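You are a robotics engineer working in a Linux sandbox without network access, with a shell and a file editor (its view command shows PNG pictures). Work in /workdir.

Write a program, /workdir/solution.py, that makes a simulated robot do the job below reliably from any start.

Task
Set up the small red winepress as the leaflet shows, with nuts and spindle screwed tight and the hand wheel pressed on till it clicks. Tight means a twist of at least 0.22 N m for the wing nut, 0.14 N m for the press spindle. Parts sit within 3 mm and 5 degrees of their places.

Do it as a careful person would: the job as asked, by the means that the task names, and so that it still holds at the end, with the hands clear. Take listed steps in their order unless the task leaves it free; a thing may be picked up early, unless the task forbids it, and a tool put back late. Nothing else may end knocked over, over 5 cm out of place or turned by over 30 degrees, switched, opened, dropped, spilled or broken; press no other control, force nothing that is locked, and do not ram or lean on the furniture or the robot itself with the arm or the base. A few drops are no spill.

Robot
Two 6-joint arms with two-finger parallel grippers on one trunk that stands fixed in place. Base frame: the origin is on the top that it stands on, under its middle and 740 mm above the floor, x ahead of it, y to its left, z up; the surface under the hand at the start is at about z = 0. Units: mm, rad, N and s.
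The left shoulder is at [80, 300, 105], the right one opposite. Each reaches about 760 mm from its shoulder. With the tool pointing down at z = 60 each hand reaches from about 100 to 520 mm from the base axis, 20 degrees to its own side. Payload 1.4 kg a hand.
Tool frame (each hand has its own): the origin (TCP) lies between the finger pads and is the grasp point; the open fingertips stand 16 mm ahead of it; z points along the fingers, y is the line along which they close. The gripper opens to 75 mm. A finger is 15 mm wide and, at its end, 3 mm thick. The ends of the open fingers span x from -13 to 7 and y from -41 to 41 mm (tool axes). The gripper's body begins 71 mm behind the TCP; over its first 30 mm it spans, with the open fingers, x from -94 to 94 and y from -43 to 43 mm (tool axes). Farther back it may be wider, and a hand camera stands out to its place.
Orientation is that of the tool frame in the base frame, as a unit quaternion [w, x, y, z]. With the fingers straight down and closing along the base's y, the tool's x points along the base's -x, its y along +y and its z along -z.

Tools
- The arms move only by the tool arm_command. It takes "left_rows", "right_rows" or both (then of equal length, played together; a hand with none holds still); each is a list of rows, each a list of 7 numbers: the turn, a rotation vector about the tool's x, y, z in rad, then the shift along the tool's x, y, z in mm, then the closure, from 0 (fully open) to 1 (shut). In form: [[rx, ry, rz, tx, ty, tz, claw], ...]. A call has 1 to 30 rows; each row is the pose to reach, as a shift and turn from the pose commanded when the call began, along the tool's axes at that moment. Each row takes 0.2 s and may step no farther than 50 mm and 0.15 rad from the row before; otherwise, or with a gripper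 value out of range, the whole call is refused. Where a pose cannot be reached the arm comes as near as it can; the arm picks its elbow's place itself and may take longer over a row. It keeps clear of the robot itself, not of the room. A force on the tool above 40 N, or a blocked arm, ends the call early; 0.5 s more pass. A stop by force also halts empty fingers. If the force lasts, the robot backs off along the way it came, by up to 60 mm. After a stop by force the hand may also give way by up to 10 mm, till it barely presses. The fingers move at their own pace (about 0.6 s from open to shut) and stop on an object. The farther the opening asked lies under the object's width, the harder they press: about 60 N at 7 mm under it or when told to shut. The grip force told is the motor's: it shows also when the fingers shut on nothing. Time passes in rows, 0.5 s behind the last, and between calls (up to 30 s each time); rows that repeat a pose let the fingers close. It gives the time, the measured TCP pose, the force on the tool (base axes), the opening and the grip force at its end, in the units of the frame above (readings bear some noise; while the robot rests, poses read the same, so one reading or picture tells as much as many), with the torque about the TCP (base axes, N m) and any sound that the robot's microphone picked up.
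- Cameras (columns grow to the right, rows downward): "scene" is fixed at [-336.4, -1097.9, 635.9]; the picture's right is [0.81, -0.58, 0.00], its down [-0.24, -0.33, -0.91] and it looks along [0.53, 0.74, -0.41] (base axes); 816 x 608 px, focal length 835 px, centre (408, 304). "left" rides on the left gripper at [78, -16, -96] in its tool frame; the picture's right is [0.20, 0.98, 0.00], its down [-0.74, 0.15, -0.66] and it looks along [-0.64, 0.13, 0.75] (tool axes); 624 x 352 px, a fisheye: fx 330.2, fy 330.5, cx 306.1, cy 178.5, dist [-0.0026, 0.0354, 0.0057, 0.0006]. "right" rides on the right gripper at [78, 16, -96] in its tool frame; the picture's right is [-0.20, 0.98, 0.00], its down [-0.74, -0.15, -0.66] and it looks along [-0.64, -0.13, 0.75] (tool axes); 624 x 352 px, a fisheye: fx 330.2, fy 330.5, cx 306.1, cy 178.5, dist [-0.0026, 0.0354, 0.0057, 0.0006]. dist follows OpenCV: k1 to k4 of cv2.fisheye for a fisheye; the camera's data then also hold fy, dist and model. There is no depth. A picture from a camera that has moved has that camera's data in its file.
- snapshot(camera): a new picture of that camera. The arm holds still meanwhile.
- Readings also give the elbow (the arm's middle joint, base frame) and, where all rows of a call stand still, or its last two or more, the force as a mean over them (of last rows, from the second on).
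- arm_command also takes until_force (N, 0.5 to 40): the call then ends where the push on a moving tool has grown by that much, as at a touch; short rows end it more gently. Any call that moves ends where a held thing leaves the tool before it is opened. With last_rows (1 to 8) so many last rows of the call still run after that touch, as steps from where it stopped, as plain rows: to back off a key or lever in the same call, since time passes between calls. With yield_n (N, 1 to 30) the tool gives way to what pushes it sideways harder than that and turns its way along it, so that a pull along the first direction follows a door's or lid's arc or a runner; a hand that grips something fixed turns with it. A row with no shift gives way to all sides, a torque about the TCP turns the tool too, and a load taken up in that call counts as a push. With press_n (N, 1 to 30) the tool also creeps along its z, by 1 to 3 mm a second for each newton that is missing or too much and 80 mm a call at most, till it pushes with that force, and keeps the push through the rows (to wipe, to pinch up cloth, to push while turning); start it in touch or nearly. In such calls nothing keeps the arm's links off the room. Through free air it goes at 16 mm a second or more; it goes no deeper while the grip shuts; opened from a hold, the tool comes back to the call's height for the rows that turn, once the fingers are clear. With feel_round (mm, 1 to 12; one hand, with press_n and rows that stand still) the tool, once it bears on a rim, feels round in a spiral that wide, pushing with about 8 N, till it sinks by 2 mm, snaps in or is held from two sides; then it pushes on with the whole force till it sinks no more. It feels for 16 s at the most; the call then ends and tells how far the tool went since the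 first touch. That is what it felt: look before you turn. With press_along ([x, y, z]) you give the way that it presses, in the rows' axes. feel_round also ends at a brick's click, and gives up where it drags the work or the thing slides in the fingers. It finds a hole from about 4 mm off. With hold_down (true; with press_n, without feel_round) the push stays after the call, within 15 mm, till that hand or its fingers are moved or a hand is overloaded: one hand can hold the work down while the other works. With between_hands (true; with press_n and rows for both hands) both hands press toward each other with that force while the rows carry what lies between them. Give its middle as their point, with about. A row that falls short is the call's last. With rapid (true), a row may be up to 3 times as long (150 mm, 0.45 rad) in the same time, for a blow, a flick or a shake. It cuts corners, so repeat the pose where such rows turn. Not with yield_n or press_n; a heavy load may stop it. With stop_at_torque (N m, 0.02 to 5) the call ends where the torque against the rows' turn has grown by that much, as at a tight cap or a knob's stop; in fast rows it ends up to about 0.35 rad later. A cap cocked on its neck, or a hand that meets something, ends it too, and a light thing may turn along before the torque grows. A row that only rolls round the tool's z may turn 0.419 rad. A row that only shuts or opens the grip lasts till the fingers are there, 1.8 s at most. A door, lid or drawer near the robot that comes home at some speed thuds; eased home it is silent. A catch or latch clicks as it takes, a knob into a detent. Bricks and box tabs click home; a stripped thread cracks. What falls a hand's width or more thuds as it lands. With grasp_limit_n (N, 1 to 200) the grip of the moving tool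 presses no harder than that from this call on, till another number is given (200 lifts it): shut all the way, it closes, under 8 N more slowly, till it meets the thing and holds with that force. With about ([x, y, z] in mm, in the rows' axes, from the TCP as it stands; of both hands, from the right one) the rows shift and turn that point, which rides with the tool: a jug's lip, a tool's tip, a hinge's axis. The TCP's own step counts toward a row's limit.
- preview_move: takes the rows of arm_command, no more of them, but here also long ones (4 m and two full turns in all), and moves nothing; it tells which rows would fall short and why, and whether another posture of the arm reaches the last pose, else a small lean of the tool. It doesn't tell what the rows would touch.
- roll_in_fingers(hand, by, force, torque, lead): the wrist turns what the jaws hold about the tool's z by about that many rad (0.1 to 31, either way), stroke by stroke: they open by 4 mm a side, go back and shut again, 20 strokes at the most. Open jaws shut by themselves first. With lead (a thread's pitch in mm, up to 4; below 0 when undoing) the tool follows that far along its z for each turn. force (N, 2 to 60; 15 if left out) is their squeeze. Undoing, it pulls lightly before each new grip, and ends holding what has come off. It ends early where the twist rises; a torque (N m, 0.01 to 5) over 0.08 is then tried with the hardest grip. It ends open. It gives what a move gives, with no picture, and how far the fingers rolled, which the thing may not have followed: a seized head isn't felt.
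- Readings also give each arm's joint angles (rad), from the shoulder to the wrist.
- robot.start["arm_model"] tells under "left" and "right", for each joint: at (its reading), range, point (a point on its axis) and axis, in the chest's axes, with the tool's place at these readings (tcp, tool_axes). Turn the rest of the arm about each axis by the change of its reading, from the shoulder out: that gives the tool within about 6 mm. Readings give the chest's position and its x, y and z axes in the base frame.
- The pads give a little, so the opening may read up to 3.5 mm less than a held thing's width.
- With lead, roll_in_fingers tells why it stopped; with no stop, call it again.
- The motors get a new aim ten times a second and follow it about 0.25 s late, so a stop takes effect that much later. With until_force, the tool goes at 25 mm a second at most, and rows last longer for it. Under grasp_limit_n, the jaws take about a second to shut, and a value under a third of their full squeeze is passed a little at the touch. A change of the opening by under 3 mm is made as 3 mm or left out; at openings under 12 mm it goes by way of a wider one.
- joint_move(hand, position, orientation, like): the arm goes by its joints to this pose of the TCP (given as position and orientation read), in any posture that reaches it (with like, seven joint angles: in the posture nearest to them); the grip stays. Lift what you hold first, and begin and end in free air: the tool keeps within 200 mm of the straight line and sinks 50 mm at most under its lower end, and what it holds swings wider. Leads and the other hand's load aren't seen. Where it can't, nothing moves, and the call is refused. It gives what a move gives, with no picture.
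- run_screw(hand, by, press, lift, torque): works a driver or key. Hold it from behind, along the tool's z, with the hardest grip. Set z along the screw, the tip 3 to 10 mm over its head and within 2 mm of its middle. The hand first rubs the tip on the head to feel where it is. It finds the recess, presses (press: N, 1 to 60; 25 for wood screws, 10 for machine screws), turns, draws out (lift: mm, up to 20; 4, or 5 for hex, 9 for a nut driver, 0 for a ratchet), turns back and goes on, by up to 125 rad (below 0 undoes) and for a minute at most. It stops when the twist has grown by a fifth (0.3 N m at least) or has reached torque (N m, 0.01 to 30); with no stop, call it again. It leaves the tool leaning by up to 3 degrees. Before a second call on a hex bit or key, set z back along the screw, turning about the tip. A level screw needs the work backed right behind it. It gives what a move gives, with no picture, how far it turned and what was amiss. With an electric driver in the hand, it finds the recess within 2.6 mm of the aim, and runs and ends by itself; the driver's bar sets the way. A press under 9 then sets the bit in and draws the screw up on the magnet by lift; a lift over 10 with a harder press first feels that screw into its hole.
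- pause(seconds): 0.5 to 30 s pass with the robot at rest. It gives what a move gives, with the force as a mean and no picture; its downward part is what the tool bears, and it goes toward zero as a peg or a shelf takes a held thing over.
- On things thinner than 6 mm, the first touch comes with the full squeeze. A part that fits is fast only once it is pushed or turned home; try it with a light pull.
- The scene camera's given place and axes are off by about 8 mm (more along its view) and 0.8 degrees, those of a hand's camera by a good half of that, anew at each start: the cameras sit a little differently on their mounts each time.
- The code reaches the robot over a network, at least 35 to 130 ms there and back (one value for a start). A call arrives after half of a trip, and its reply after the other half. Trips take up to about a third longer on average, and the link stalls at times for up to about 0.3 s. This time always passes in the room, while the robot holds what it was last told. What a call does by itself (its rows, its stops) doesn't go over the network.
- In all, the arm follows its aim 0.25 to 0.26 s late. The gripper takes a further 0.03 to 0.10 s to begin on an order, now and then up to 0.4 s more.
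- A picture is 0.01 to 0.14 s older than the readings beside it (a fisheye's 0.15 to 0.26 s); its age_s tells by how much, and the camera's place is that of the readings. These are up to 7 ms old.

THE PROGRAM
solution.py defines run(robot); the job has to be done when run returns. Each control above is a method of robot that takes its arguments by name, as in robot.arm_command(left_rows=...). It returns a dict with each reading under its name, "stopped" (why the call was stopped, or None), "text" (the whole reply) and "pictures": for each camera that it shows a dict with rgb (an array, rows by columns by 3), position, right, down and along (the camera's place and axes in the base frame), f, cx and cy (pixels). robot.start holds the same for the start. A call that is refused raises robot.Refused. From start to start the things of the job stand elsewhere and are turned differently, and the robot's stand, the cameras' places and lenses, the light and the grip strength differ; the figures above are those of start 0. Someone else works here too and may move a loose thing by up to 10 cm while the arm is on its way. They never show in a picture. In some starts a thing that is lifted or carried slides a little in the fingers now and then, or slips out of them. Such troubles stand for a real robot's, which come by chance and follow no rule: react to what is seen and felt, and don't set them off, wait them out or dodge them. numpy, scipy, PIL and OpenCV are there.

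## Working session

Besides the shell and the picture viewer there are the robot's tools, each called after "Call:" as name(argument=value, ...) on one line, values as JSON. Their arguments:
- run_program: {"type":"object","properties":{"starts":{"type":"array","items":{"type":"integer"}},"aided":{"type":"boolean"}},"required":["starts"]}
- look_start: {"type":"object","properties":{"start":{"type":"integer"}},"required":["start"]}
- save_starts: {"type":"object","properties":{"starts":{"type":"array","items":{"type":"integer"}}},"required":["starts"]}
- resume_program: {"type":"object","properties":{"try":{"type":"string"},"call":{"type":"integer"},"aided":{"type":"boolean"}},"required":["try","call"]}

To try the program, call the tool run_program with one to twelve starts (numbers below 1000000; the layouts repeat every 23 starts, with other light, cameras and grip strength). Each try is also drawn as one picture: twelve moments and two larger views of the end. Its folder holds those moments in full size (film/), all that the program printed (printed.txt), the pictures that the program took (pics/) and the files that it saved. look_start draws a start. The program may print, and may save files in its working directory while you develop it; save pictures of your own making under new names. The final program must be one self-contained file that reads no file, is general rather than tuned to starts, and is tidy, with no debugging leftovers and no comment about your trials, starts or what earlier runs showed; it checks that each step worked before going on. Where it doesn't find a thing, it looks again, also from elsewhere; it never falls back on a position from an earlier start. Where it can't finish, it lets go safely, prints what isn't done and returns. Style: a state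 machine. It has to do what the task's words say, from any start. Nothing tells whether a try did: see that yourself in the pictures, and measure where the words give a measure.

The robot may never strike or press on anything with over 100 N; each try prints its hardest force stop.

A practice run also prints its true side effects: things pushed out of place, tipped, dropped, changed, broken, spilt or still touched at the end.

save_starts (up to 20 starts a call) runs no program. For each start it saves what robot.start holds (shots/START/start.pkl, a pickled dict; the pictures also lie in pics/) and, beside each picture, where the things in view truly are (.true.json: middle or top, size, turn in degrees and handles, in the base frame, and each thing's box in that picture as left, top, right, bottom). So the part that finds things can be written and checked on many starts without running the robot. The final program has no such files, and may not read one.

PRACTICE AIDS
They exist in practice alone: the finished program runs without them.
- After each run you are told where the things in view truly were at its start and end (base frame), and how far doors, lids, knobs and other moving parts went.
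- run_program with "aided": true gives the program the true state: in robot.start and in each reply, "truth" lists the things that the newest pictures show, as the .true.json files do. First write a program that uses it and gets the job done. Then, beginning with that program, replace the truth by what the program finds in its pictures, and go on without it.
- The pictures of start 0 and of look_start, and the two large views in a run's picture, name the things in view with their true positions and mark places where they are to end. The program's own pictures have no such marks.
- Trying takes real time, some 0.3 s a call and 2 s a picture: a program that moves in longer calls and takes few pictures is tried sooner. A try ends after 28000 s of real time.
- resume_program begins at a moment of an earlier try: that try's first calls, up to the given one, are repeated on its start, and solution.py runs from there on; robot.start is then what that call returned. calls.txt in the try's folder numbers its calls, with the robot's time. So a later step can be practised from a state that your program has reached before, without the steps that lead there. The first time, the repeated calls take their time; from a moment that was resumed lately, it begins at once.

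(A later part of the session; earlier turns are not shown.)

```bash
cd /workdir && cat src/40_vision.py; cat dev/rec.py dev/keep.py dev/dbg.py dev/job.py; cat build.sh dev/u4.py dev/case.py dev/moves.py
```

```text
# ---------------------------------------------------------------------------
# Pictures: projection, edges and features
# ---------------------------------------------------------------------------

NUDGE = np.array([0.05] * 3 + [2e-4] * 3)
NUDGES = motion(np.diag(NUDGE))
OPPONENT_COLOURS = np.float32([[0.33, 0.8, 0.3], [0.33, -0.8, 0.3], [0.33, 0, -0.6]])


def hidden(points, triangles, slack=1.0):
    """Which points lie behind a triangle, as seen from the origin."""
    if not len(triangles) or not len(points):
        return np.zeros(len(points), bool)
    sides = np.cross(triangles, np.roll(triangles, -1, 1))
    volume = (sides[:, 0] * triangles[:, 2]).sum(1)
    sides, volume = np.float32(sides[volume < 0]), np.float32(volume[volume < 0])
    rays = np.float32(points * (1 - slack / norm(points))[:, None])
    a, b, c = (rays @ sides[:, k].T for k in range(3))
    return ((np.maximum(np.maximum(a, b), c) <= 0) & (a + b + c < volume)).any(1)


def sample(image, uv, how=cv2.INTER_LINEAR):
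    return cv2.remap(image, np.float32(uv), None, how, borderMode=cv2.BORDER_REPLICATE)


def colour_gradients(rgb):
    """The gradients of three opponent colours, and how large noise makes them."""
    colours = cv2.GaussianBlur(np.float32(rgb), (0, 0), 0.6) @ OPPONENT_COLOURS
    gx, gy = cv2.Sobel(colours, -1, 1, 0) / 8, cv2.Sobel(colours, -1, 0, 1) / 8
    return gx, gy, 0.7 + 0.012 * cv2.blur(colours[..., 0], (9, 9))


def edge_maps(gx, gy, noise):
    """For eight directions of the normal: how surely an edge runs through each pixel."""
    xx, xy, yy = (np.einsum("ijk,ijk->ij", a, b) / noise ** 2 for a, b in ((gx, gx), (gx, gy), (gy, gy)))
    maps = []
    for angle in np.arange(8) * np.pi / 8:
        c, s = float(np.cos(angle)), float(np.sin(angle))
        across = np.abs(c * c * xx + 2 * c * s * xy + s * s * yy)
        edge = np.maximum(0, np.sqrt(across) - 2 * np.sqrt(np.abs(xx + yy - across))) ** 2
        maps.append(edge / (edge + 6))
    return maps


def tints(rgb):
    """Redness, yellowness and brightness, on a log scale."""
    return np.log(np.float32(rgb) + 20) @ np.float32([[1, 0, 0], [-1, 1, 1], [0, -1, 0]])


def normal_index(tangent):
    return np.rint(heading(tangent) * 8 / np.pi + 4).astype(int) % 8


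class Picture:
    """A picture of a hand's fisheye camera. `eye` is its frame, `wood` the table's tint in that camera."""

    def __init__(self, data, eye, opening, wood):
        self.rgb, self.eye, self.opening, self.wood = data["rgb"], eye, opening, wood
        self.focal = np.array([data["f"], data["fy"]])
        self.centre = np.array([data["cx"], data["cy"]])
        self.lens = np.r_[np.asarray(data["dist"], float)[::-1], 1]
        self.size = np.array(self.rgb.shape[1::-1])
        self.gx, self.gy, self.noise = colour_gradients(self.rgb)
        self.place_gripper()

    def place_gripper(self):
        self.gripper = apply(inv(self.eye.local.value), gripper_triangles(self.opening))

    def project(self, points):
        r = np.hypot(points[..., 0], points[..., 1]) + 1e-9
        angle = np.arctan2(r, points[..., 2])
        scale = angle * np.polyval(self.lens, angle ** 2) / r
        return points[..., :2] * scale[..., None] * self.focal + self.centre

    def rays(self, uv):
        xy = (uv - self.centre) / self.focal
        angle = r = norm(xy)[..., None] + 1e-9
        for _ in range(8):
            angle = r / np.polyval(self.lens, angle ** 2)
        return np.concatenate([xy / r * np.sin(angle), np.cos(angle)], -1)

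    def inside(self, uv, border=3):
        return ((uv > border) & (uv < self.size - 1 - border)).all(-1)

    def shows(self, points, screens):
        """Which points, given in the camera's frame, are in the picture and behind none of the screens."""
        shown = self.inside(self.project(points))
        for triangles in screens:
            shown[shown] = ~hidden(points[shown], triangles)
        return shown

    def tints_at(self, points):
        return tints(sample(self.rgb, self.project(points)[None])[0]) if len(points) else np.zeros((0, 3))

    def against_wood(self, tint):
        """A tint less the wood's, free of the camera's colour cast and saturation."""
        return (tint - self.wood) / [self.wood[1] + self.wood[0], self.wood[1] + self.wood[0], 1]

    def open_pixels(self):
        """An image that is 0 where the gripper is in the way and 1 elsewhere."""
        mask = np.ones(self.rgb.shape[:2], np.float32)
        corners = self.gripper[(self.gripper[..., 2] > 1).all(1)]
        along = np.linspace(0, 1, 6)[:, None]
        rims = corners[:, :, None] * (1 - along) + np.roll(corners, -1, 1)[:, :, None] * along
        for rim in self.project(rims).reshape(len(corners), -1, 2):
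            cv2.fillPoly(mask, [np.int32(np.rint(rim))], 0)
        return cv2.erode(mask, np.ones((7, 7)), borderValue=0)

    def features(self):
        """Rays and descriptors of SIFT features off the gripper."""
        grey = cv2.createCLAHE(2.0, (6, 4)).apply(cv2.cvtColor(self.rgb, cv2.COLOR_RGB2GRAY))
        sift = cv2.SIFT_create(1500, contrastThreshold=0.015)
        points, descriptors = sift.detectAndCompute(grey, np.uint8(self.open_pixels()))
        if len(points) < 2:
            return np.zeros((0, 3)), np.zeros((0, 128))
        uv = np.array([point.pt for point in points]) - 0.25
        return self.rays(uv), np.sqrt(descriptors / descriptors.sum(1, keepdims=True))


def outline(shape, T, step):
    """Points and tangents on the edges that show from the origin, `step` radians apart."""
    facing = (shape.normals * (inv(T)[:3, 3] - shape.ends[:, :1])).sum(2) > 0
    ends = shape.ends[(facing[:, 0] != facing[:, 1]) | (shape.sharp & facing[:, 0])]
    seen = apply(T, ends)
    lengths = norm(unit(seen[:, 0]) - unit(seen[:, 1])) / step
    total = np.r_[0, np.cumsum(lengths)]
    at = np.arange(0.5, total[-1])
    edge = np.searchsorted(total, at) - 1
    tangents = ends[edge, 1] - ends[edge, 0]
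    points = ends[edge, 0] + ((at - total[edge]) / lengths[edge])[:, None] * tangents
    shown = ~hidden(apply(T, points), apply(T, shape.triangles))
    return points[shown], unit(tangents[shown])


class Edges:
    """The outline of a shape in a picture, with the picture's edges near each of its points."""

    def __init__(self, picture, shape, T, screens, reach):
        self.picture = picture
        points, tangents = outline(shape, T, 4 / picture.focal[0])
        seen = apply(T, points)
        shown = picture.shows(seen, screens)
        self.points, self.tangents = points[shown], tangents[shown]
        self.count = len(self.points)
        self.share = self.count / max(len(points), 1)
        if self.count:
            self.uv = picture.project(seen[shown])
            along = unit(picture.project(apply(T, self.points + 0.1 * self.tangents)) - self.uv)
            self.across = along[:, ::-1] * [1, -1]
            self.collect(along, reach)

    def collect(self, along, reach):
        """Keeps the four strongest edges on the normal of each point."""
        picture, steps = self.picture, span(reach, 0.5)
        lines = self.uv[:, None] + steps[:, None] * self.across[:, None]
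        gx, gy = (sum(sample(g, lines + k * along[:, None], cv2.INTER_CUBIC) for k in (-1, 0, 1)) / 3
                  for g in (picture.gx, picture.gy))
        slope, skew = (norm(gx * d[:, :1, None] + gy * d[:, 1:, None]) for d in (self.across, along))
        strength = np.maximum(0, slope - 1.5 * skew) / sample(picture.noise, lines)
        a, b, c = slope[:, :-2], slope[:, 1:-1], slope[:, 2:]
        strength = strength[:, 1:-1] * ((b >= a) & (b > c))
        places = steps[1:-1] + 0.25 * (a - c) / np.minimum(a - 2 * b + c, -1e-6)
        best = np.argsort(-strength, 1)[:, :4]
        strength = np.take_along_axis(strength, best, 1)
        self.found = np.take_along_axis(places, best, 1).clip(-reach, reach)
        self.trust = strength ** 2 / (strength ** 2 + 4) * np.sqrt(strength / (strength[:, :1] + 1e-6))

    def offsets(self, T):
        return ((self.picture.project(apply(T, self.points)) - self.uv) * self.across).sum(-1)

    def agreement(self, T, blur):
        """For each point, how well an edge of the picture lies on it."""
        misses = self.found - self.offsets(T)[..., None]
        return (self.trust * np.exp(-0.5 * (misses / blur) ** 2)).max(-1)

    def pull(self, T, blur):
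        """Information and gradient for a small motion of the shape in its own axes."""
        offsets = self.offsets(T)
        misses = self.found - offsets[:, None]
        shares = self.trust * np.exp(-0.5 * (misses / blur) ** 2)
        total = shares.sum(1)
        miss = (shares * misses).sum(1) / (total + 1e-9)
        J = (self.offsets(T @ NUDGES) - offsets) / NUDGE[:, None]
        weighted = J * total / (total + 0.15) / blur ** 2
        damping = np.eye(6) + weighted @ J.T @ self.common_error(T)
        return np.linalg.solve(damping, weighted @ J.T), np.linalg.solve(damping, weighted @ miss)

    def common_error(self, T):
        """The covariance of errors that all points share, which their number doesn't lessen."""
        middle = self.points.mean(0)
        sight = middle - inv(T)[:3, 3]
        sideways = 0.2 * norm(sight) / self.picture.focal[0]
        turning = sideways / (norm(self.points - middle).mean() + 1)
        cov = np.diag([sideways ** 2] * 3 + [turning ** 2] * 3)
        cov[:3, :3] += np.outer(sight, sight) * turning ** 2
        carry = adjoint(shift(*middle))
        return carry @ cov @ carry.T


class Overlap:
    """Features that two pictures share."""

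    def __init__(self, first, second, features):
        self.eyes = first.eye, second.eye
        (rays_a, a), (rays_b, b) = features[first], features[second]
        self.rays = np.zeros((2, 0, 3))
        if len(a) and len(b):
            likeness = a @ b.T
            match, top = likeness.argmax(1), np.partition(likeness, -2, 1)[:, -2:]
            mutual = likeness.argmax(0)[match] == np.arange(len(a))
            good = mutual & (1 - top[:, 1] < 0.6 * (1 - top[:, 0])) & (top[:, 1] > 0.85)
            self.rays = np.stack([rays_a[good], rays_b[match[good]]])

    def geometry(self, A, B):
        """Per feature: the pixels by which its rays miss each other, where they cross and how sharply."""
        a, b = (rays @ np.swapaxes(T[..., :3, :3], -1, -2) for rays, T in zip(self.rays, (A, B)))
        start = A[..., None, :3, 3]
        baseline = B[..., None, :3, 3] - start
        ta, tb, ab = np.cross(baseline, a), np.cross(baseline, b), np.cross(a, b)
        miss = 330 * (ta * b).sum(-1) / np.sqrt((ta * ta + tb * tb).sum(-1) + 1e-9)
        depth = (tb * ab).sum(-1) / ((ab * ab).sum(-1) + 1e-12)
        return miss, start + depth[..., None] * a, np.where(depth > 100, norm(ab), 0)

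    def term(self, blur):
        A, B = (eye.pose for eye in self.eyes)
        miss, _, crossing = self.geometry(A, B)
        J = np.concatenate([(self.geometry(*moved)[0] - miss) / NUDGE[:, None]
                            for moved in ((NUDGES @ A, B), (A, NUDGES @ B))])
        weighted = J * (crossing > 0) / (1 + (miss / blur) ** 2 / 2) ** 2 / blur ** 2
        return np.concatenate([eye.jacobian() for eye in self.eyes]), weighted @ J.T, -weighted @ miss

    def points(self):
        miss, points, crossing = self.geometry(*(eye.pose for eye in self.eyes))
        return points[(np.abs(miss) < 0.8) & (crossing > 0.2)]
import pickle, time, os, sys
np.set_printoptions(precision=2, suppress=True, linewidth=200)
class Recorder:
    def __init__(s, robot):
        s.r = robot; s.start = robot.start; s.Refused = robot.Refused; s.n = 0; s.truths = []; globals()['REC'] = s; s.f = open('log.pkl', 'wb'); s.put('start', {}, robot.start); s.wait = 0
    def put(s, name, k, r):
        if isinstance(r, dict) and r.get('pictures'):
            r = {**r, 'pictures': {c: {**p, 'rgb': cv2.imencode('.png', p['rgb'], [cv2.IMWRITE_PNG_COMPRESSION, 1])[1]} for c, p in r['pictures'].items()}}
        pickle.dump((name, k, r), s.f); s.f.flush()
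    def __getattr__(s, name):
        def call(**k):
            s.n += 1; t = time.time()
            try: r = getattr(s.r, name)(**k)
            except s.Refused as e:
                s.put(name, k, str(e)); print('REFUSED', name, e); raise
            s.wait += time.time() - t
            s.put(name, k, r)
            if r.get('truth'): s.truths = s.truths[-5:] + [r['truth']]
            if r.get('stopped'): print('STOPPED', s.n, name, r['stopped'])
            return r
        return call
import pickle, io
def _names():
    g = globals(); m = {id(v): ('g', k) for k, v in g.items() if isinstance(v, (type, Shape))}
    m.update({id(v): ('s', k) for k, v in SHAPES.items()})
    m.update({id(v): ('p', k) for k, v in g.get('PARTS', {}).items()}); return m
def save(obj, path):
    m = _names()
    class P(pickle.Pickler):
        def persistent_id(s, o):
            if type(o).__name__ in ('Recorder', 'Replay', 'Fake') : return ('r', 0)
            return m.get(id(o))
    with open(path, 'wb') as f: P(f).dump(obj)
def restore(path, robot=None):
    class U(pickle.Unpickler):
        def persistent_load(s, p): return robot if p[0] == 'r' else {'g': globals(), 's': SHAPES, 'p': globals().get('PARTS')}[p[0]][p[1]]
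    with open(path, 'rb') as f: return U(f).load()
# dev helpers: overlays of every examined picture, checkpoints
def _crop(im, cx, cy, w, h, z, lab='', gain=1.0):
    M = np.float32([[z, 0, -(cx - w / 2) * z + (z - 1) / 2], [0, z, -(cy - h / 2) * z + (z - 1) / 2]])
    o = cv2.warpAffine(im, M, (int(w * z), int(h * z)), flags=cv2.INTER_CUBIC)
    return np.ascontiguousarray((255 * (o / 255.) ** (1 / gain)).astype(np.uint8)[..., ::-1])
LOGF = None
def log(*a):
    global LOGF
    LOGF = LOGF or open('dev.txt', 'w')
    print(f'[{REC.n}]', *a, file=LOGF, flush=True)
def fmt(T):
    v = six_vector(T) if np.ndim(T) == 2 else T
    return '(' + ' '.join(f'{x:.1f}' for x in v[:3]) + ' | ' + ' '.join(f'{x/DEG:.1f}' for x in v[3:]) + ')'
_snap = Arm.snapshot
def _snapshot(s, eye=None):
    global LAST
    LAST = _snap(s, eye); return LAST
Arm.snapshot = _snapshot
def overlay(sc, pic, name):
    im = _crop(pic.rgb, 312, 176, 624, 352, 2, gain=1.25)
    for sg in sc.sightings([pic], sc.parts(), 2):
        if sg.edges.count:
            for u, v in (sg.edges.uv + .5) * 2 - .5: cv2.rectangle(im, (int(u), int(v)), (int(u) + 1, int(v) + 1), (0, 255, 0), -1)
    cv2.putText(im, f'{REC.n} {name}', (330, 60), 0, .8, (0, 255, 255), 2); os.makedirs('ov', exist_ok=True)
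    cv2.imwrite(f'ov/{REC.n:04d}.jpg', im, [cv2.IMWRITE_JPEG_QUALITY, 90])
_exam = Scene.examine
def _examine(s, arm, thing, *a, **k):
    l0, t0 = thing.local.value, arm.pose; r = _exam(s, arm, thing, *a, **k)
    log(f' examine {thing.kind} sup {r:.2f} moved', fmt(inv(l0) @ thing.local.value), 'tool', fmt(inv(t0) @ arm.pose)); overlay(s, LAST, thing.kind); return r
Scene.examine = _examine
def truth(kind, near):
    for r in reversed(REC.truths):
        L = [t for t in r if kind in t['name'].split()[-1]]
        if L:
            t = min(L, key=lambda t: norm(np.array(t['centre']) - near)); return t['centre'], t['yaw'], t['tilt']
START = int(os.getcwd().split('start')[-1].split('_')[0])
# dev tail: logs, checkpoints, resume
import glob, traceback, json
CFG = json.load(open(os.environ.get('CFG', '/workdir/dev/cfg.json'))); json.dump(CFG, open('cfg.json', 'w'))
def _wrap(cls, name, after):
    f = getattr(cls, name)
    def g(s, *a, **k):
        r = f(s, *a, **k); after(s, r, *a, **k); return r
    setattr(cls, name, g)
def _rel(b, t): return fmt(inv(b.frame) @ t.pose @ inv(b.turned))
def _F(arm): return np.array(arm.reply[arm.hand + '_force'])
_wrap(Hand, 'line_up', lambda s, r, b, p: log('  lined', _rel(b, s.arm.held), 'want', fmt(p[:6]), 'F', _F(s.arm)))
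_wrap(Hand, 'guide', lambda s, r, b, a, k: log('  guided', _rel(b, s.arm.held), 'want', fmt(k[-1][:6]), 'F', _F(s.arm), 'open', s.arm.opening))
_wrap(Hand, 'try_seat', lambda s, r, b, aim: log('  try_seat', r, aim[:2]))
_wrap(Hand, 'take', lambda s, r, t, tw, h: log('  took', s.arm.hand, 'open', s.arm.opening, 'w', h.width, 'pitch', round(h.pitch / DEG), 'grip', s.arm.reply[s.arm.hand + '_grip_force']))
_wrap(Hand, 'let_go', lambda s, r, p: log('  let go'))
def _turned(s, r, angles, **k):
    log(f'   turn {angles[-1]/DEG:.0f} got {(s.held_at-s.bearing)/DEG:.0f} twist {s.arm.twist:.2f} open {s.arm.opening:.1f} z {s.thing.pose[2,3]:.1f}', 'F', _F(s.arm), 'drift', (s.arm.pose - s.screwed(s.held_at - s.bearing) @ s.held[0])[:3, 3])
_wrap(Screwing, 'turn_through', _turned)
_wrap(Screwing, 'take_hold', lambda s, r: log(f'  stroke {s.strokes} grip {s.grip} at {(s.held_at-s.low)/DEG:.0f} open {s.arm.opening:.1f} twist {s.arm.twist:.2f}', truth(s.thing.kind, s.thing.middle)))
_read = Arm.read
KEYS = set()
def _read2(s, r):
    _read(s, r)
    new = set(r) - KEYS; KEYS.update(r)
    odd = [k for k in r if not k.startswith(('left_', 'right_', 'chest', 'left joints', 'right joints')) and k not in ('t', 'text', 'stopped', 'pictures', 'truth')]
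    if odd: log('   reply', {k: r[k] for k in odd})
Arm.read = _read2
def _now(job): return max(a.reply['t'] for a in job.scene.arms)
def dev_run(job, state):
    t0 = time.time()
    while state is not State.DONE:
        if state is State.CHOOSE or state is State.CLICK or (state is State.GRIP_THREAD and job.screwing is None):
            os.makedirs('ck', exist_ok=True); save((job, state, REC.n, REC.last), f'ck/{REC.n:04d}.pkl')
            if job.kind in CFG.get('stop_after', []) and not job.todo[job.kind]: state = State.FINISH
        if state not in (State.GRIP_THREAD, State.RUN_DOWN):
            log(state.name, job.kind, f't {_now(job):.0f} real {time.time()-t0:.0f} cpu {time.process_time():.0f}')
        was = state
        try:
            state = getattr(job, state.value)()
        except Trouble as trouble:
            print(f'[{REC.n}] {state.name}: {trouble}'); log('TROUBLE', state.name, trouble)
            state = job.setback(State.RECOVER)
        if was is State.CHOOSE and state is State.FETCH:
            p = job.plan; log(f' plan {job.kind} {p.hand.arm.hand} cost {p.cost:.1f} w {p.hold.width} pitch {p.hold.pitch/DEG:.0f} spot {p.spot is not None} seat', fmt(job.seat))
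        if was is State.CHECK and job.thing and job.berth:
            log('  sits', _rel(job.berth, job.thing), truth(job.kind, job.thing.middle))
        if job.setbacks > CFG.get('patience', 99) and state is not State.DONE and was is not State.FINISH: state = State.FINISH
    print('left', [k for k, v in job.todo.items() if v])
    print(f'calls {REC.n} t {_now(job):.0f} real {time.time()-t0:.0f} cpu {time.process_time():.0f}')
def _mark(r): return (r.get('t'), str(r.get('left_joint angles')), str(r.get('right_joint angles')))
_put = Recorder.put
def _put2(s, name, k, r):
    _put(s, name, k, r)
    if isinstance(r, dict): s.last = _mark(r)
Recorder.put = _put2
def run(robot):
    robot = Recorder(robot)
    try:
        if robot.start.get('t', 1) > 0.5:
            job, state, robot.n, _ = restore('/workdir/runs/' + CFG['resume'][str(START)], robot)
            for a in job.scene.arms: a.robot = robot
        else: job, state = Job(robot), State.SURVEY
        dev_run(job, state)
    except Exception:
        print(f'[{robot.n}] CRASH', traceback.format_exc()[-900:])
#!/bin/bash
# ./build.sh            -> final program ; ./build.sh dev/x.py ... -> with dev tails
cd /workdir
out=${OUT:-solution.py}
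: > $out
first=1
for f in src/*.py "$@"; do
  [ $first = 1 ] || printf '\n\n' >> $out
  first=0
  cat $f >> $out
done
python3 -m py_compile $out && wc -l $out
# replays a run with ITS OWN program and dumps every examine case: u4.py RUN [first last]
import sys,os,pickle,glob,types,numpy as np,cv2
RUN=sys.argv[1]; LO,HI=(int(a) for a in (sys.argv[2:4] or (0,99999)))
os.makedirs(f'/tmp/replay/{RUN}',exist_ok=True); os.chdir(f'/tmp/replay/{RUN}'); os.environ['CFG']=f'/workdir/runs/{RUN}/cfg.json'
exec(compile(open(f'/workdir/runs/{RUN}/solution.py').read(),'sol','exec'))
L=open('/workdir/dev/load.py').read().split('\n'); exec('\n'.join(L[:1]+L[2:-1]).replace("exec(open('/workdir/dev/keep.py').read())",''))
os.makedirs(f'/workdir/cases/{RUN}',exist_ok=True); overlay=lambda *a:None
Recorder.put=lambda s,name,k,r:setattr(s,'last',0)
ex=Scene.examine; _dr=dev_run
def dev_run(job,state):
    globals()['JOB']=job; return _dr(job,state)
def e(s,arm,thing,doubt,frame=None,instead=None,**k):
    for a in s.arms: a.reply={k:v for k,v in a.reply.items() if k not in('pictures','truth')}
    if REC.n+1>HI: raise Replay.End('done')
    if REC.n+1>=LO: save((JOB,s.arms.index(arm),thing,doubt,frame,instead,sys._getframe(1).f_code.co_name),f'/workdir/cases/{RUN}/{REC.n+1:04d}.pkl')
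    return ex(s,arm,thing,doubt,frame,*([] if instead is None else [instead]),**k)
Scene.examine=e
try: run(Replay(RUN))
except Replay.End as x: print('end',x)
exec(open('/workdir/dev/load.py').read())
import functools,os
def first(run):
    import json
    st=pickle.load(open(f'/workdir/runs/{run}/log.pkl','rb'))[2]
    return 0 if st.get('t',1)<0.5 else int(json.load(open(f'/workdir/runs/{run}/cfg.json'))['resume'][run.split('start')[1]][-8:-4])
@functools.cache
def snaps(run):
    out={};n=-1+first(run);T=None
    with open(f'/workdir/runs/{run}/log.pkl','rb') as f:
        while True:
            try: name,k,r=pickle.load(f)
            except Exception: return out
            n+=1
            if name=='snapshot': out[n]=r
class Fake:
    def __init__(s,r): s.r=r
    def snapshot(s,camera):
        return {**s.r,'pictures':{c:{**p,'rgb':cv2.imdecode(p['rgb'],1)} for c,p in s.r['pictures'].items()}}
def case(run,n):
    r=snaps(run)[n]; job,ai,thing,doubt,frame,instead,who=restore(f'/workdir/cases/{run}/{n:04d}.pkl',Fake(r))
    return types.SimpleNamespace(job=job,sc=job.scene,arm=job.scene.arms[ai],thing=thing,doubt=doubt,frame=frame,instead=instead,who=who,truth=r.get('truth') or [],n=n,run=run)
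def cases(run): return [int(f[-8:-4]) for f in sorted(glob.glob(f'/workdir/cases/{run}/*.pkl'))]
def fmt(T):
    v = six_vector(T) if np.ndim(T) == 2 else T
    return '(' + ' '.join(f'{x:.1f}' for x in v[:3]) + ' | ' + ' '.join(f'{x/DEG:.1f}' for x in v[3:]) + ')'
def true_of(c):
    L=[t for t in c.truth if c.thing.kind in t['name'].split()[-1]]
    return min(L,key=lambda t:norm(np.array(t['centre'])-c.thing.middle)) if L else None
# replays a run with its own program and dumps every send: moves.py RUN
import sys,os,pickle,glob,types,numpy as np,cv2
RUN=sys.argv[1]
os.makedirs(f'/tmp/replay/{RUN}',exist_ok=True); os.chdir(f'/tmp/replay/{RUN}'); os.environ['CFG']=f'/workdir/runs/{RUN}/cfg.json'
exec(compile(open(f'/workdir/runs/{RUN}/solution.py').read(),'sol','exec'))
L=open('/workdir/dev/load.py').read().split('\n'); exec('\n'.join(L[:1]+L[2:-1]).replace("exec(open('/workdir/dev/keep.py').read())",''))
overlay=lambda *a:None; Recorder.put=lambda s,name,k,r:setattr(s,'last',0); OUT=[]; _s=Arm.send; _l=Arm.lead_for
def lead_for(s,rows,*a,**k): s.want=rows; return _l(s,rows,*a,**k)
def send(s,aims,**o):
    q,a,kn=s.q,s.aim,s.aim_known; f=sys._getframe(1); who=[]
    while f and len(who)<4: who.append(f.f_code.co_name); f=f.f_back
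    try: _s(s,aims,**o)
    finally: OUT.append(dict(n=REC.n,side=s.side,q0=q,a0=a,aims=np.array(aims),q1=s.q,known=kn and s.aim_known,who=who,want=getattr(s,'want',None),held=s.held and s.held.kind)); s.want=None
Arm.send=send; Arm.lead_for=lead_for
try: run(Replay(RUN))
except Replay.End as x: print('end',x)
pickle.dump(OUT,open(f'/workdir/v/{RUN}.moves','wb'))
```

```bash
cd /workdir && grep -h "reply" runs/018_*/dev.txt | sed 's/^\[[0-9]*\]//' | cut -c1-150 | sort | uniq -c | sort -rn | head -20; grep -n "snap\|thud\|click" runs/018_*/dev.txt | cut -c1-160 | head -40
```

```text
     80     reply {'stops so far': '2, the hardest at 41 N'}
     78     reply {'stops so far': '3, the hardest at 41 N'}
     58     reply {'stops so far': '1, the hardest at 41 N'}
     54     reply {'stops so far': '4, the hardest at 41 N'}
     43     reply {'stops so far': '6, the hardest at 42 N'}
     42     reply {'stops so far': '1, the hardest at 40 N'}
     41     reply {'stops so far': '5, the hardest at 41 N'}
     32     reply {'stops so far': '4, the hardest at 42 N'}
     31     reply {'stops so far': '2, the hardest at 42 N'}
     27     reply {'stops so far': '3, the hardest at 42 N'}
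     26     reply {'stops so far': '5, the hardest at 42 N'}
     25     reply {'stops so far': '6, the hardest at 41 N'}
     13     reply {'stops so far': '1, the hardest at 42 N'}
      8     reply {'stops so far': '7, the hardest at 42 N'}
      7     reply {'heard': 'snap'}
      4     reply {'stops so far': '3, the hardest at 41 N', 'stopped in row 5 (right hand)': 'the force on the tool passed its limit at 41 N (the readings ar
      3     reply {'stops so far': '4, the hardest at 41 N', 'stopped in row 5 (right hand)': 'the force on the tool passed its limit at 41 N (the readings ar
      3     reply {'stops so far': '2, the hardest at 41 N', 'stopped in row 5 (right hand)': 'the force on the tool passed its limit at 41 N (the readings ar
      3     reply {'stops so far': '1, the hardest at 41 N', 'stopped in row 5 (right hand)': 'the force on the tool passed its limit at 41 N (the readings ar
      2     reply {'stops so far': '7, the hardest at 41 N'}
runs/018_start0/dev.txt:575:[1115]    reply {'heard': 'snap'}
runs/018_start1/dev.txt:531:[993]    reply {'heard': 'snap'}
runs/018_start13/dev.txt:522:[930]    reply {'heard': 'snap'}
runs/018_start21/dev.txt:588:[1033]    reply {'heard': 'snap'}
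runs/018_start3/dev.txt:534:[947]    reply {'heard': 'snap'}
runs/018_start3/dev.txt:536:[954] TROUBLE CLICK the wheel didn't click
runs/018_start3/dev.txt:568:[988] TROUBLE CLICK the wheel didn't click
runs/018_start3/dev.txt:610:[1020] TROUBLE CLICK the wheel didn't click
runs/018_start3/dev.txt:656:[1056] TROUBLE CLICK the wheel didn't click
runs/018_start7/dev.txt:551:[975]    reply {'heard': 'thud', 'stopped in row 15 (right hand)': 'the held thing left the tool; the commanded pose is now the meas
runs/018_start7/dev.txt:576:[1015]    reply {'heard': 'snap'}
runs/018_start9/dev.txt:283:[477]    reply {'heard': 'thud', 'stopped in row 9 (left hand)': 'the held thing left the tool; the commanded pose is now the measur
runs/018_start9/dev.txt:609:[1146]    reply {'heard': 'snap'}
```

```bash
cd /workdir && ls v/*.moves; cat dev/load.py; cat dev/final.py dev/truths.py dev/sum.py
```

```text
v/015_start0.moves
v/015_start21.moves
v/018_start0.moves
v/018_start7.moves
import glob, pickle, sys, time
for _f in sorted(glob.glob('/workdir/src/*.py')): exec(compile(open(_f).read(), _f, 'exec'))
np.set_printoptions(precision=2, suppress=True, linewidth=200)
def readlog(run):
    run = '/workdir/runs/' + run
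    with open(run + '/log.pkl', 'rb') as f:
        while True:
            try: n, k, r = pickle.load(f)
            except Exception: return
            if isinstance(r, dict):
                for p in (r.get('pictures') or {}).values(): p['rgb'] = cv2.imdecode(p['rgb'], 1)
            yield n, k, r
def crop(im, cx, cy, w, h, z, lab='', gain=1.0):
    M = np.float32([[z, 0, -(cx - w / 2) * z + (z - 1) / 2], [0, z, -(cy - h / 2) * z + (z - 1) / 2]])
    o = cv2.warpAffine(im, M, (int(w * z), int(h * z)), flags=cv2.INTER_CUBIC)
    if gain != 1: o = (255 * (o / 255.) ** (1 / gain)).astype(np.uint8)
    o = np.ascontiguousarray(o[..., ::-1]); cv2.putText(o, str(lab), (3, 16), 0, .55, (0, 255, 255), 2); return o
def grid(ims, cols, out='/workdir/v/a.png', scale=1):
    h = max(i.shape[0] for i in ims); w = max(i.shape[1] for i in ims); rows = -(-len(ims) // cols); S = np.zeros((rows * h, cols * w, 3), np.uint8)
    for k, i in enumerate(ims): r, c = divmod(k, cols); S[r * h:r * h + i.shape[0], c * w:c * w + i.shape[1]] = i
    cv2.imwrite(out, S if scale == 1 else cv2.resize(S, None, fx=scale, fy=scale, interpolation=cv2.INTER_AREA))
class Replay:
    class Refused(Exception): pass
    class End(BaseException): pass
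    def __init__(s, run, stop=1e9):
        s.it = readlog(run); s.start = next(s.it)[2]; s.truth = {}; s.n = 0; s.stop = stop; s.note(s.start)
    def note(s, r):
        for t in r.get('truth') or []: s.truth[(t['name'].split()[-1], *t['centre'][:2])] = t
    def __getattr__(s, name):
        if name.startswith('__'): raise AttributeError(name)
        def call(**k):
            s.n += 1
            n, k0, r = next(s.it, (None,) * 3)
            if n != name or s.n > s.stop: raise s.End(f'call {s.n}: {name} vs {n}')
            if isinstance(r, str): raise s.Refused(r)
            s.note(r); return r
        return call
def draw(pic, items, z=2, gain=1.2, box=None, lab=''):
    x0, y0, w, h = box or (0, 0, *pic.size); im = crop(pic.rgb, x0 + w / 2, y0 + h / 2, w, h, z, lab, gain)
    for i, (sh, T) in enumerate(items):
        P, _ = outline(sh, T, 5 / z / 330); P = apply(T, P); P = P[pic.inside(pic.project(P))]
        for j, (o, U) in enumerate(items):
            if j != i: P = P[~hidden(P, apply(U, o.triangles))]
        for u, v in (pic.project(P) - [x0, y0] + .5) * z - .5: cv2.rectangle(im, (int(u), int(v)), (int(u) + 1, int(v) + (z > 2)), (0, 255, 0), -1)
    return im
def items(sc, pic):
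    into = inv(pic.eye.pose); M = inv(pic.eye.local.value)
    return [(t.shape, into @ t.pose) for t in sc.things if t.known] + [(FINGERS[s], M @ shift(y=s * pic.opening / 2)) for s in (1, -1)]
exec(open('/workdir/dev/keep.py').read())
"""true final offsets (press frame) of the parts"""
import sys; sys.path.insert(0,'/workdir/dev')
from truths import *
for run in sys.argv[1:]:
    L=load(run); last={}
    for n,k,r in L:
        if isinstance(r,dict) and r.get('truth'):
            by={}
            for t in r['truth']: by.setdefault(t['name'].split()[-1],[]).append(t)
            for kk,v in by.items():
                if len(v)>=len(last.get(kk,[])) or kk!='nut': last[kk]=v
    st=np.array([t['centre'][:2] for t in last['stave']]); nuts=np.array([t['centre'] for t in last['nut']])
    if (nuts[:,2]>185).all() and len(nuts)==2:
        c=nuts[:,:2].mean(0); d=nuts[0,:2]-nuts[1,:2]; d*=np.sign(d[1]); yaw=np.arctan2(-d[0],d[1])
    else: c=np.array(last['ring'][0]['centre'][:2]); yaw=0
    R=np.array([[np.cos(yaw),-np.sin(yaw)],[np.sin(yaw),np.cos(yaw)]])
    out=f'{run} axis {c} yaw {np.degrees(yaw):.1f}: '
    for kk in 'beaker ring parcel hoop plunger yoke spindle wheel'.split():
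        if kk in last:
            t=last[kk][0]; o=(np.array(t['centre'][:2])-c)@R-([-90,-90] if kk=='beaker' else 0)
            out+=f"{kk} {o[0]:.1f},{o[1]:.1f},z{t['centre'][2]:.0f}"+(f",t{t['tilt']}" if t['tilt'] else '')+' | '
    print(out)
"""dev/truths.py RUN kind : true poses of a kind over time (changes only)"""
import pickle,sys,numpy as np
def load(run):
    f=open(f'/workdir/runs/{run}/log.pkl','rb'); L=[]
    while True:
        try: n,k,r=pickle.load(f)
        except EOFError: break
        if isinstance(r,dict): r.pop('pictures',None)
        L.append((n,k,r))
    return L
if __name__=='__main__':
    L=load(sys.argv[1])
    for kind in sys.argv[2:]:
        last=None
        for i,(n,k,r) in enumerate(L):
            if isinstance(r,dict):
                T=[(t['centre'],t['yaw'],t['tilt']) for t in r.get('truth',[]) if kind in t['name']]
                if T and T!=last: print(kind,i,T); last=T
import sys,re
for run in sys.argv[1:]:
    print('==',run); cur=''
    for l in open(f'/workdir/runs/{run}/dev.txt'):
        n=l.split(']')[0][1:]; l=l.split('] ',1)[1].rstrip()
        if l.startswith(' plan'):
            if cur: print(cur)
            w=l.split(); cur=f'[{n}] {w[1]} {w[2][0]} c{w[4]} w{w[6]} p{w[8]}'+(' SPOT' if w[10]=='True' else '')+(f' a{w[-1][:-3]}' if w[1]=='stave' else '')+' '
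        elif 'try_seat' in l: cur+='+' if 'True' in l else '-'
        elif 'sits' in l: cur+=' sits '+l.split('sits ')[1].split(')')[0]+')'
        elif 'TROUBLE' in l: cur+=f' !![{n}]'+l[8:60]+' '
        elif l.startswith(('SEARCH','DRAG','SET_DOWN','TIGHTEN','CLICK')): cur+=' '+l.split()[0]
    print(cur)
```

```bash
cd /workdir && export OMP_NUM_THREADS=1 OPENBLAS_NUM_THREADS=1; python3 dev/final.py 018_start0 018_start1 018_start3 018_start7 018_start9 018_start13 018_start21; for r in 0 13 21; do python3 dev/truths.py 018_start$r plunger hoop | cut -c1-100; done
```

```text
018_start0 axis [ 353. -110.] yaw -0.0: beaker -1.0,0.0,z27 | ring 0.0,0.0,z67 | parcel -1.0,1.0,z79 | hoop -1.0,1.0,z141 | plunger 0.0,-3.0,z130 | yoke 0.0,-1.0,z173 | 
018_start1 axis [353. 240.] yaw 0.0: beaker 0.0,0.0,z27 | ring 0.0,0.0,z67 | parcel 0.0,1.0,z79 | hoop -2.0,0.0,z141 | plunger -1.0,2.0,z130 | yoke 0.0,1.0,z173 | 
018_start3 axis [ 304. -110.] yaw -0.6: beaker 1.0,1.0,z27 | ring 0.0,0.0,z67 | parcel -0.0,1.0,z79 | hoop -1.0,1.0,z141 | plunger -1.0,-2.0,z130 | yoke 1.0,-1.0,z173 | spindle -2.9,-5.0,z221,t2 | 
018_start7 axis [ 353. -110.] yaw -0.0: beaker 2.0,1.0,z27 | ring 0.0,0.0,z67 | parcel 0.0,1.0,z79 | hoop -1.0,-1.0,z141 | plunger -1.0,0.0,z130 | yoke 0.0,-1.0,z173 | spindle 10.0,-192.0,z12,t83 | 
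018_start9 axis [ 317.  -112.5] yaw -5.1: beaker 0.6,0.2,z27 | ring -0.0,0.5,z67 | parcel -0.0,0.5,z79 | hoop -1.0,0.4,z141 | plunger -1.9,-0.7,z130 | yoke 0.0,-0.5,z173 | 
018_start13 axis [353.5 239. ] yaw -0.3: beaker 0.0,-0.5,z27 | ring -0.5,-0.0,z67 | parcel -0.5,2.0,z79 | hoop -1.5,-0.0,z141 | plunger -1.5,1.0,z130 | yoke -0.5,1.0,z173 | 
018_start21 axis [ 353. -160.] yaw -0.0: beaker 1.0,0.0,z27 | ring 0.0,0.0,z67 | parcel -1.0,1.0,z79 | hoop 0.0,-1.0,z141 | plunger 0.0,1.0,z130 | yoke 0.0,1.0,z173 | 
plunger 0 [([394.0, -291.0, 33.0], -97.0, 0)]
plunger 460 [([392.0, -291.0, 46.0], -97.0, 1)]
plunger 462 [([350.0, -112.0, 192.0], -72.0, 0)]
plunger 464 [([351.0, -110.0, 159.0], -72.0, 0)]
plunger 465 [([350.0, -110.0, 134.0], -72.0, 1)]
plunger 467 [([354.0, -112.0, 135.0], -72.0, 0)]
plunger 468 [([353.0, -113.0, 130.0], -72.0, 0)]
hoop 0 [([518.0, 374.0, 9.0], -144.0, 0)]
hoop 423 [([517.0, 375.0, 9.0], -143.0, 0)]
hoop 424 [([513.0, 374.0, 17.0], -144.0, 2)]
hoop 426 [([460.0, 79.0, 204.0], 130.0, 2)]
hoop 427 [([353.0, -104.0, 155.0], 90.0, 1)]
hoop 429 [([352.0, -107.0, 154.0], 90.0, 0)]
hoop 431 [([351.0, -108.0, 157.0], 90.0, 1)]
hoop 432 [([350.0, -108.0, 158.0], 90.0, 1)]
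hoop 433 [([351.0, -110.0, 155.0], 90.0, 1)]
hoop 434 [([351.0, -109.0, 150.0], 90.0, 1)]
hoop 435 [([351.0, -109.0, 148.0], 88.0, 1)]
hoop 436 [([350.0, -109.0, 148.0], 90.0, 1)]
hoop 437 [([350.0, -109.0, 149.0], 90.0, 1)]
hoop 438 [([350.0, -108.0, 151.0], 90.0, 1)]
hoop 439 [([351.0, -110.0, 152.0], 90.0, 1)]
hoop 441 [([354.0, -109.0, 154.0], 90.0, 0)]
hoop 442 [([353.0, -109.0, 157.0], 90.0, 1)]
hoop 443 [([354.0, -109.0, 153.0], 90.0, 0)]
hoop 444 [([355.0, -109.0, 157.0], 90.0, 1)]
hoop 445 [([353.0, -110.0, 148.0], 88.0, 0)]
hoop 446 [([352.0, -109.0, 148.0], 90.0, 1)]
hoop 447 [([352.0, -109.0, 149.0], 90.0, 1)]
hoop 448 [([352.0, -109.0, 141.0], 90.0, 0)]
plunger 0 [([475.0, 17.0, 33.0], -94.0, 0)]
plunger 340 [([476.0, 17.0, 33.0], -94.0, 0)]
plunger 341 [([474.0, 18.0, 45.0], -94.0, 1)]
plunger 343 [([351.0, 239.0, 192.0], -50.0, 1)]
plunger 345 [([351.0, 241.0, 159.0], -49.0, 1)]
plunger 346 [([351.0, 240.0, 134.0], -49.0, 1)]
plunger 348 [([352.0, 241.0, 135.0], -50.0, 1)]
plunger 349 [([352.0, 240.0, 130.0], -50.0, 0)]
hoop 0 [([645.0, 704.0, 9.0], -71.0, 0)]
hoop 299 [([558.0, 646.0, 9.0], -70.0, 0)]
hoop 317 [([558.0, 647.0, 9.0], -70.0, 0)]
hoop 318 [([552.0, 643.0, 22.0], -70.0, 2)]
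hoop 320 [([348.0, 241.0, 161.0], -136.0, 1)]
hoop 322 [([350.0, 240.0, 157.0], -137.0, 0)]
hoop 324 [([351.0, 239.0, 157.0], -137.0, 1)]
hoop 325 [([351.0, 239.0, 157.0], -137.0, 0)]
hoop 326 [([352.0, 240.0, 158.0], -137.0, 0)]
hoop 327 [([350.0, 240.0, 147.0], -139.0, 1)]
hoop 328 [([349.0, 240.0, 146.0], -137.0, 0)]
hoop 330 [([350.0, 240.0, 141.0], -137.0, 0)]
hoop 415 [([351.0, 240.0, 141.0], -137.0, 0)]
hoop 587 [([352.0, 240.0, 141.0], -137.0, 0)]
hoop 791 [([352.0, 239.0, 141.0], -137.0, 0)]
plunger 0 [([369.0, -359.0, 33.0], -126.0, 0)]
plunger 419 [([367.0, -359.0, 46.0], -126.0, 1)]
plunger 421 [([351.0, -161.0, 192.0], -92.0, 1)]
plunger 423 [([352.0, -160.0, 160.0], -92.0, 0)]
plunger 424 [([351.0, -161.0, 135.0], -91.0, 0)]
plunger 426 [([352.0, -160.0, 134.0], -91.0, 1)]
plunger 427 [([352.0, -160.0, 135.0], -91.0, 1)]
plunger 428 [([353.0, -160.0, 135.0], -91.0, 0)]
plunger 429 [([353.0, -159.0, 130.0], -91.0, 0)]
hoop 0 [([555.0, 162.0, 9.0], -123.0, 0)]
hoop 392 [([556.0, 163.0, 9.0], -123.0, 0)]
hoop 393 [([548.0, 166.0, 12.0], -123.0, 3)]
hoop 395 [([546.0, 166.0, 36.0], -123.0, 3)]
hoop 396 [([350.0, -160.0, 163.0], 180.0, 1)]
hoop 398 [([352.0, -159.0, 157.0], 180.0, 0)]
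hoop 400 [([354.0, -159.0, 158.0], 180.0, 0)]
hoop 401 [([353.0, -158.0, 161.0], 180.0, 0)]
hoop 402 [([352.0, -159.0, 156.0], 179.0, 0)]
hoop 403 [([354.0, -159.0, 156.0], 180.0, 0)]
hoop 404 [([353.0, -160.0, 148.0], 177.0, 1)]
hoop 405 [([353.0, -161.0, 147.0], 180.0, 1)]
hoop 406 [([353.0, -161.0, 148.0], 180.0, 1)]
hoop 407 [([353.0, -161.0, 141.0], 180.0, 0)]
```

```bash
cd /workdir && grep -n -A22 "^\[[0-9]*\] INSERT hoop" runs/018_start21/dev.txt | cut -c1-200 | head -60; grep -n -A12 "^\[[0-9]*\] INSERT plunger" runs/018_start21/dev.txt | cut -c1-200
```

```text
267:[394] INSERT hoop t 949 real 1248 cpu 127
268-[397]  examine hoop sup 1.01 moved (0.1 -0.1 0.0 | 0.0 -0.1 0.1) tool (-0.1 -0.9 1.4 | 0.1 0.0 -0.2)
269-[399]  examine hoop sup 1.01 moved (0.0 -0.0 -0.0 | 0.0 -0.0 -0.0) tool (-0.5 -0.4 0.2 | 0.1 -0.1 0.1)
270-[403]   lined (0.0 0.0 15.1 | 0.1 0.1 0.0) want (0.0 0.0 16.5 | 0.0 0.0 0.0) F [ 0.6 -0.3 -1.7]
271-[404]   guided (-1.2 -1.1 6.3 | 0.1 0.4 -2.1) want (0.0 0.0 9.0 | 0.0 0.0 -2.0) F [-0.3  1.2 -2.5] open 14.0
272-[405]   guided (-1.3 -2.2 7.7 | -0.3 0.3 -0.1) want (-1.2 -1.1 7.0 | 0.0 0.0 0.0) F [ 0.9 -2.1  0.6] open 14.4
273-[405]   try_seat True [0. 0.]
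274-[407]   let go
275-[407] CHECK hoop t 987 real 1299 cpu 131
276-[409]  examine hoop sup 1.09 moved (-0.7 -1.9 -7.3 | -0.5 0.0 0.8) tool (-0.2 -0.8 0.3 | 0.1 -0.0 -0.1)
277-[409]   sits (0.0 0.0 0.0 | -0.0 -0.0 -0.0) ([353.0, -161.0, 141.0], 180.0, 0)
278-[409] ADVANCE hoop t 989 real 1303 cpu 132
279-[409] CHOOSE hoop t 989 real 1303 cpu 132
280-[409]  plan plunger right cost 1.2 w 27.8 pitch 25 spot False seat (0.0 0.0 97.0 | 0.0 0.0 0.0)
281-[409] FETCH plunger t 989 real 1303 cpu 132
282-[413]  examine plunger sup 0.92 moved (0.1 -0.1 -0.0 | -0.0 -0.0 -0.2) tool (-0.8 -0.5 -0.6 | 0.3 -0.1 0.1)
283-[415]  examine plunger sup 0.94 moved (0.2 -0.0 -0.0 | -0.0 -0.0 -0.1) tool (0.1 -0.4 0.1 | 0.1 0.0 0.1)
284-[420]  examine plunger sup 1.01 moved (-0.3 -0.7 0.6 | 0.1 0.1 0.3) tool (0.6 1.0 0.8 | -0.1 0.2 -0.2)
285-[420]   took right open 26.9 w 27.8 pitch 25 grip 54.6
286-[420] INSERT plunger t 1010 real 1322 cpu 134
287-[422]  examine plunger sup 1.09 moved (0.0 0.1 0.0 | -0.0 -0.0 0.1) tool (0.1 0.0 -0.5 | 0.2 -0.0 0.3)
288-[425]  examine plunger sup 1.04 moved (0.1 0.8 0.3 | -0.5 -0.1 -0.2) tool (0.1 0.1 0.4 | -0.1 0.1 0.0)
289-[428]   lined (-0.2 0.7 5.1 | 0.1 -0.1 0.0) want (0.0 0.0 5.0 | 0.0 0.0 0.0) F [ 0.8 -0.7 -0.2]
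286:[420] INSERT plunger t 1010 real 1322 cpu 134
287-[422]  examine plunger sup 1.09 moved (0.0 0.1 0.0 | -0.0 -0.0 0.1) tool (0.1 0.0 -0.5 | 0.2 -0.0 0.3)
288-[425]  examine plunger sup 1.04 moved (0.1 0.8 0.3 | -0.5 -0.1 -0.2) tool (0.1 0.1 0.4 | -0.1 0.1 0.0)
289-[428]   lined (-0.2 0.7 5.1 | 0.1 -0.1 0.0) want (0.0 0.0 5.0 | 0.0 0.0 0.0) F [ 0.8 -0.7 -0.2]
290-[429]   guided (0.5 0.8 0.2 | 0.3 -0.3 -0.0) want (0.0 0.0 -1.0 | 0.0 0.0 0.0) F [ 0.4  0.5 -0.3] open 26.9
291-[429]   try_seat True [0. 0.]
292-[431]   let go
293-[431] CHECK plunger t 1041 real 1361 cpu 137
294-[433]  examine plunger sup 1.18 moved (0.4 -0.4 -0.1 | 0.3 0.3 0.7) tool (-0.4 0.3 -0.3 | 0.1 -0.1 0.0)
295-[433]   sits (0.5 1.8 0.1 | 0.0 -0.1 0.8) ([353.0, -159.0, 130.0], -91.0, 0)
296-[433] ADVANCE plunger t 1044 real 1365 cpu 138
297-[433] CHOOSE plunger t 1044 real 1365 cpu 138
298-[433]  plan yoke right cost 3.0 w 27.8 pitch 30 spot False seat (0.0 0.0 166.3 | 0.0 0.0 90.0)
```

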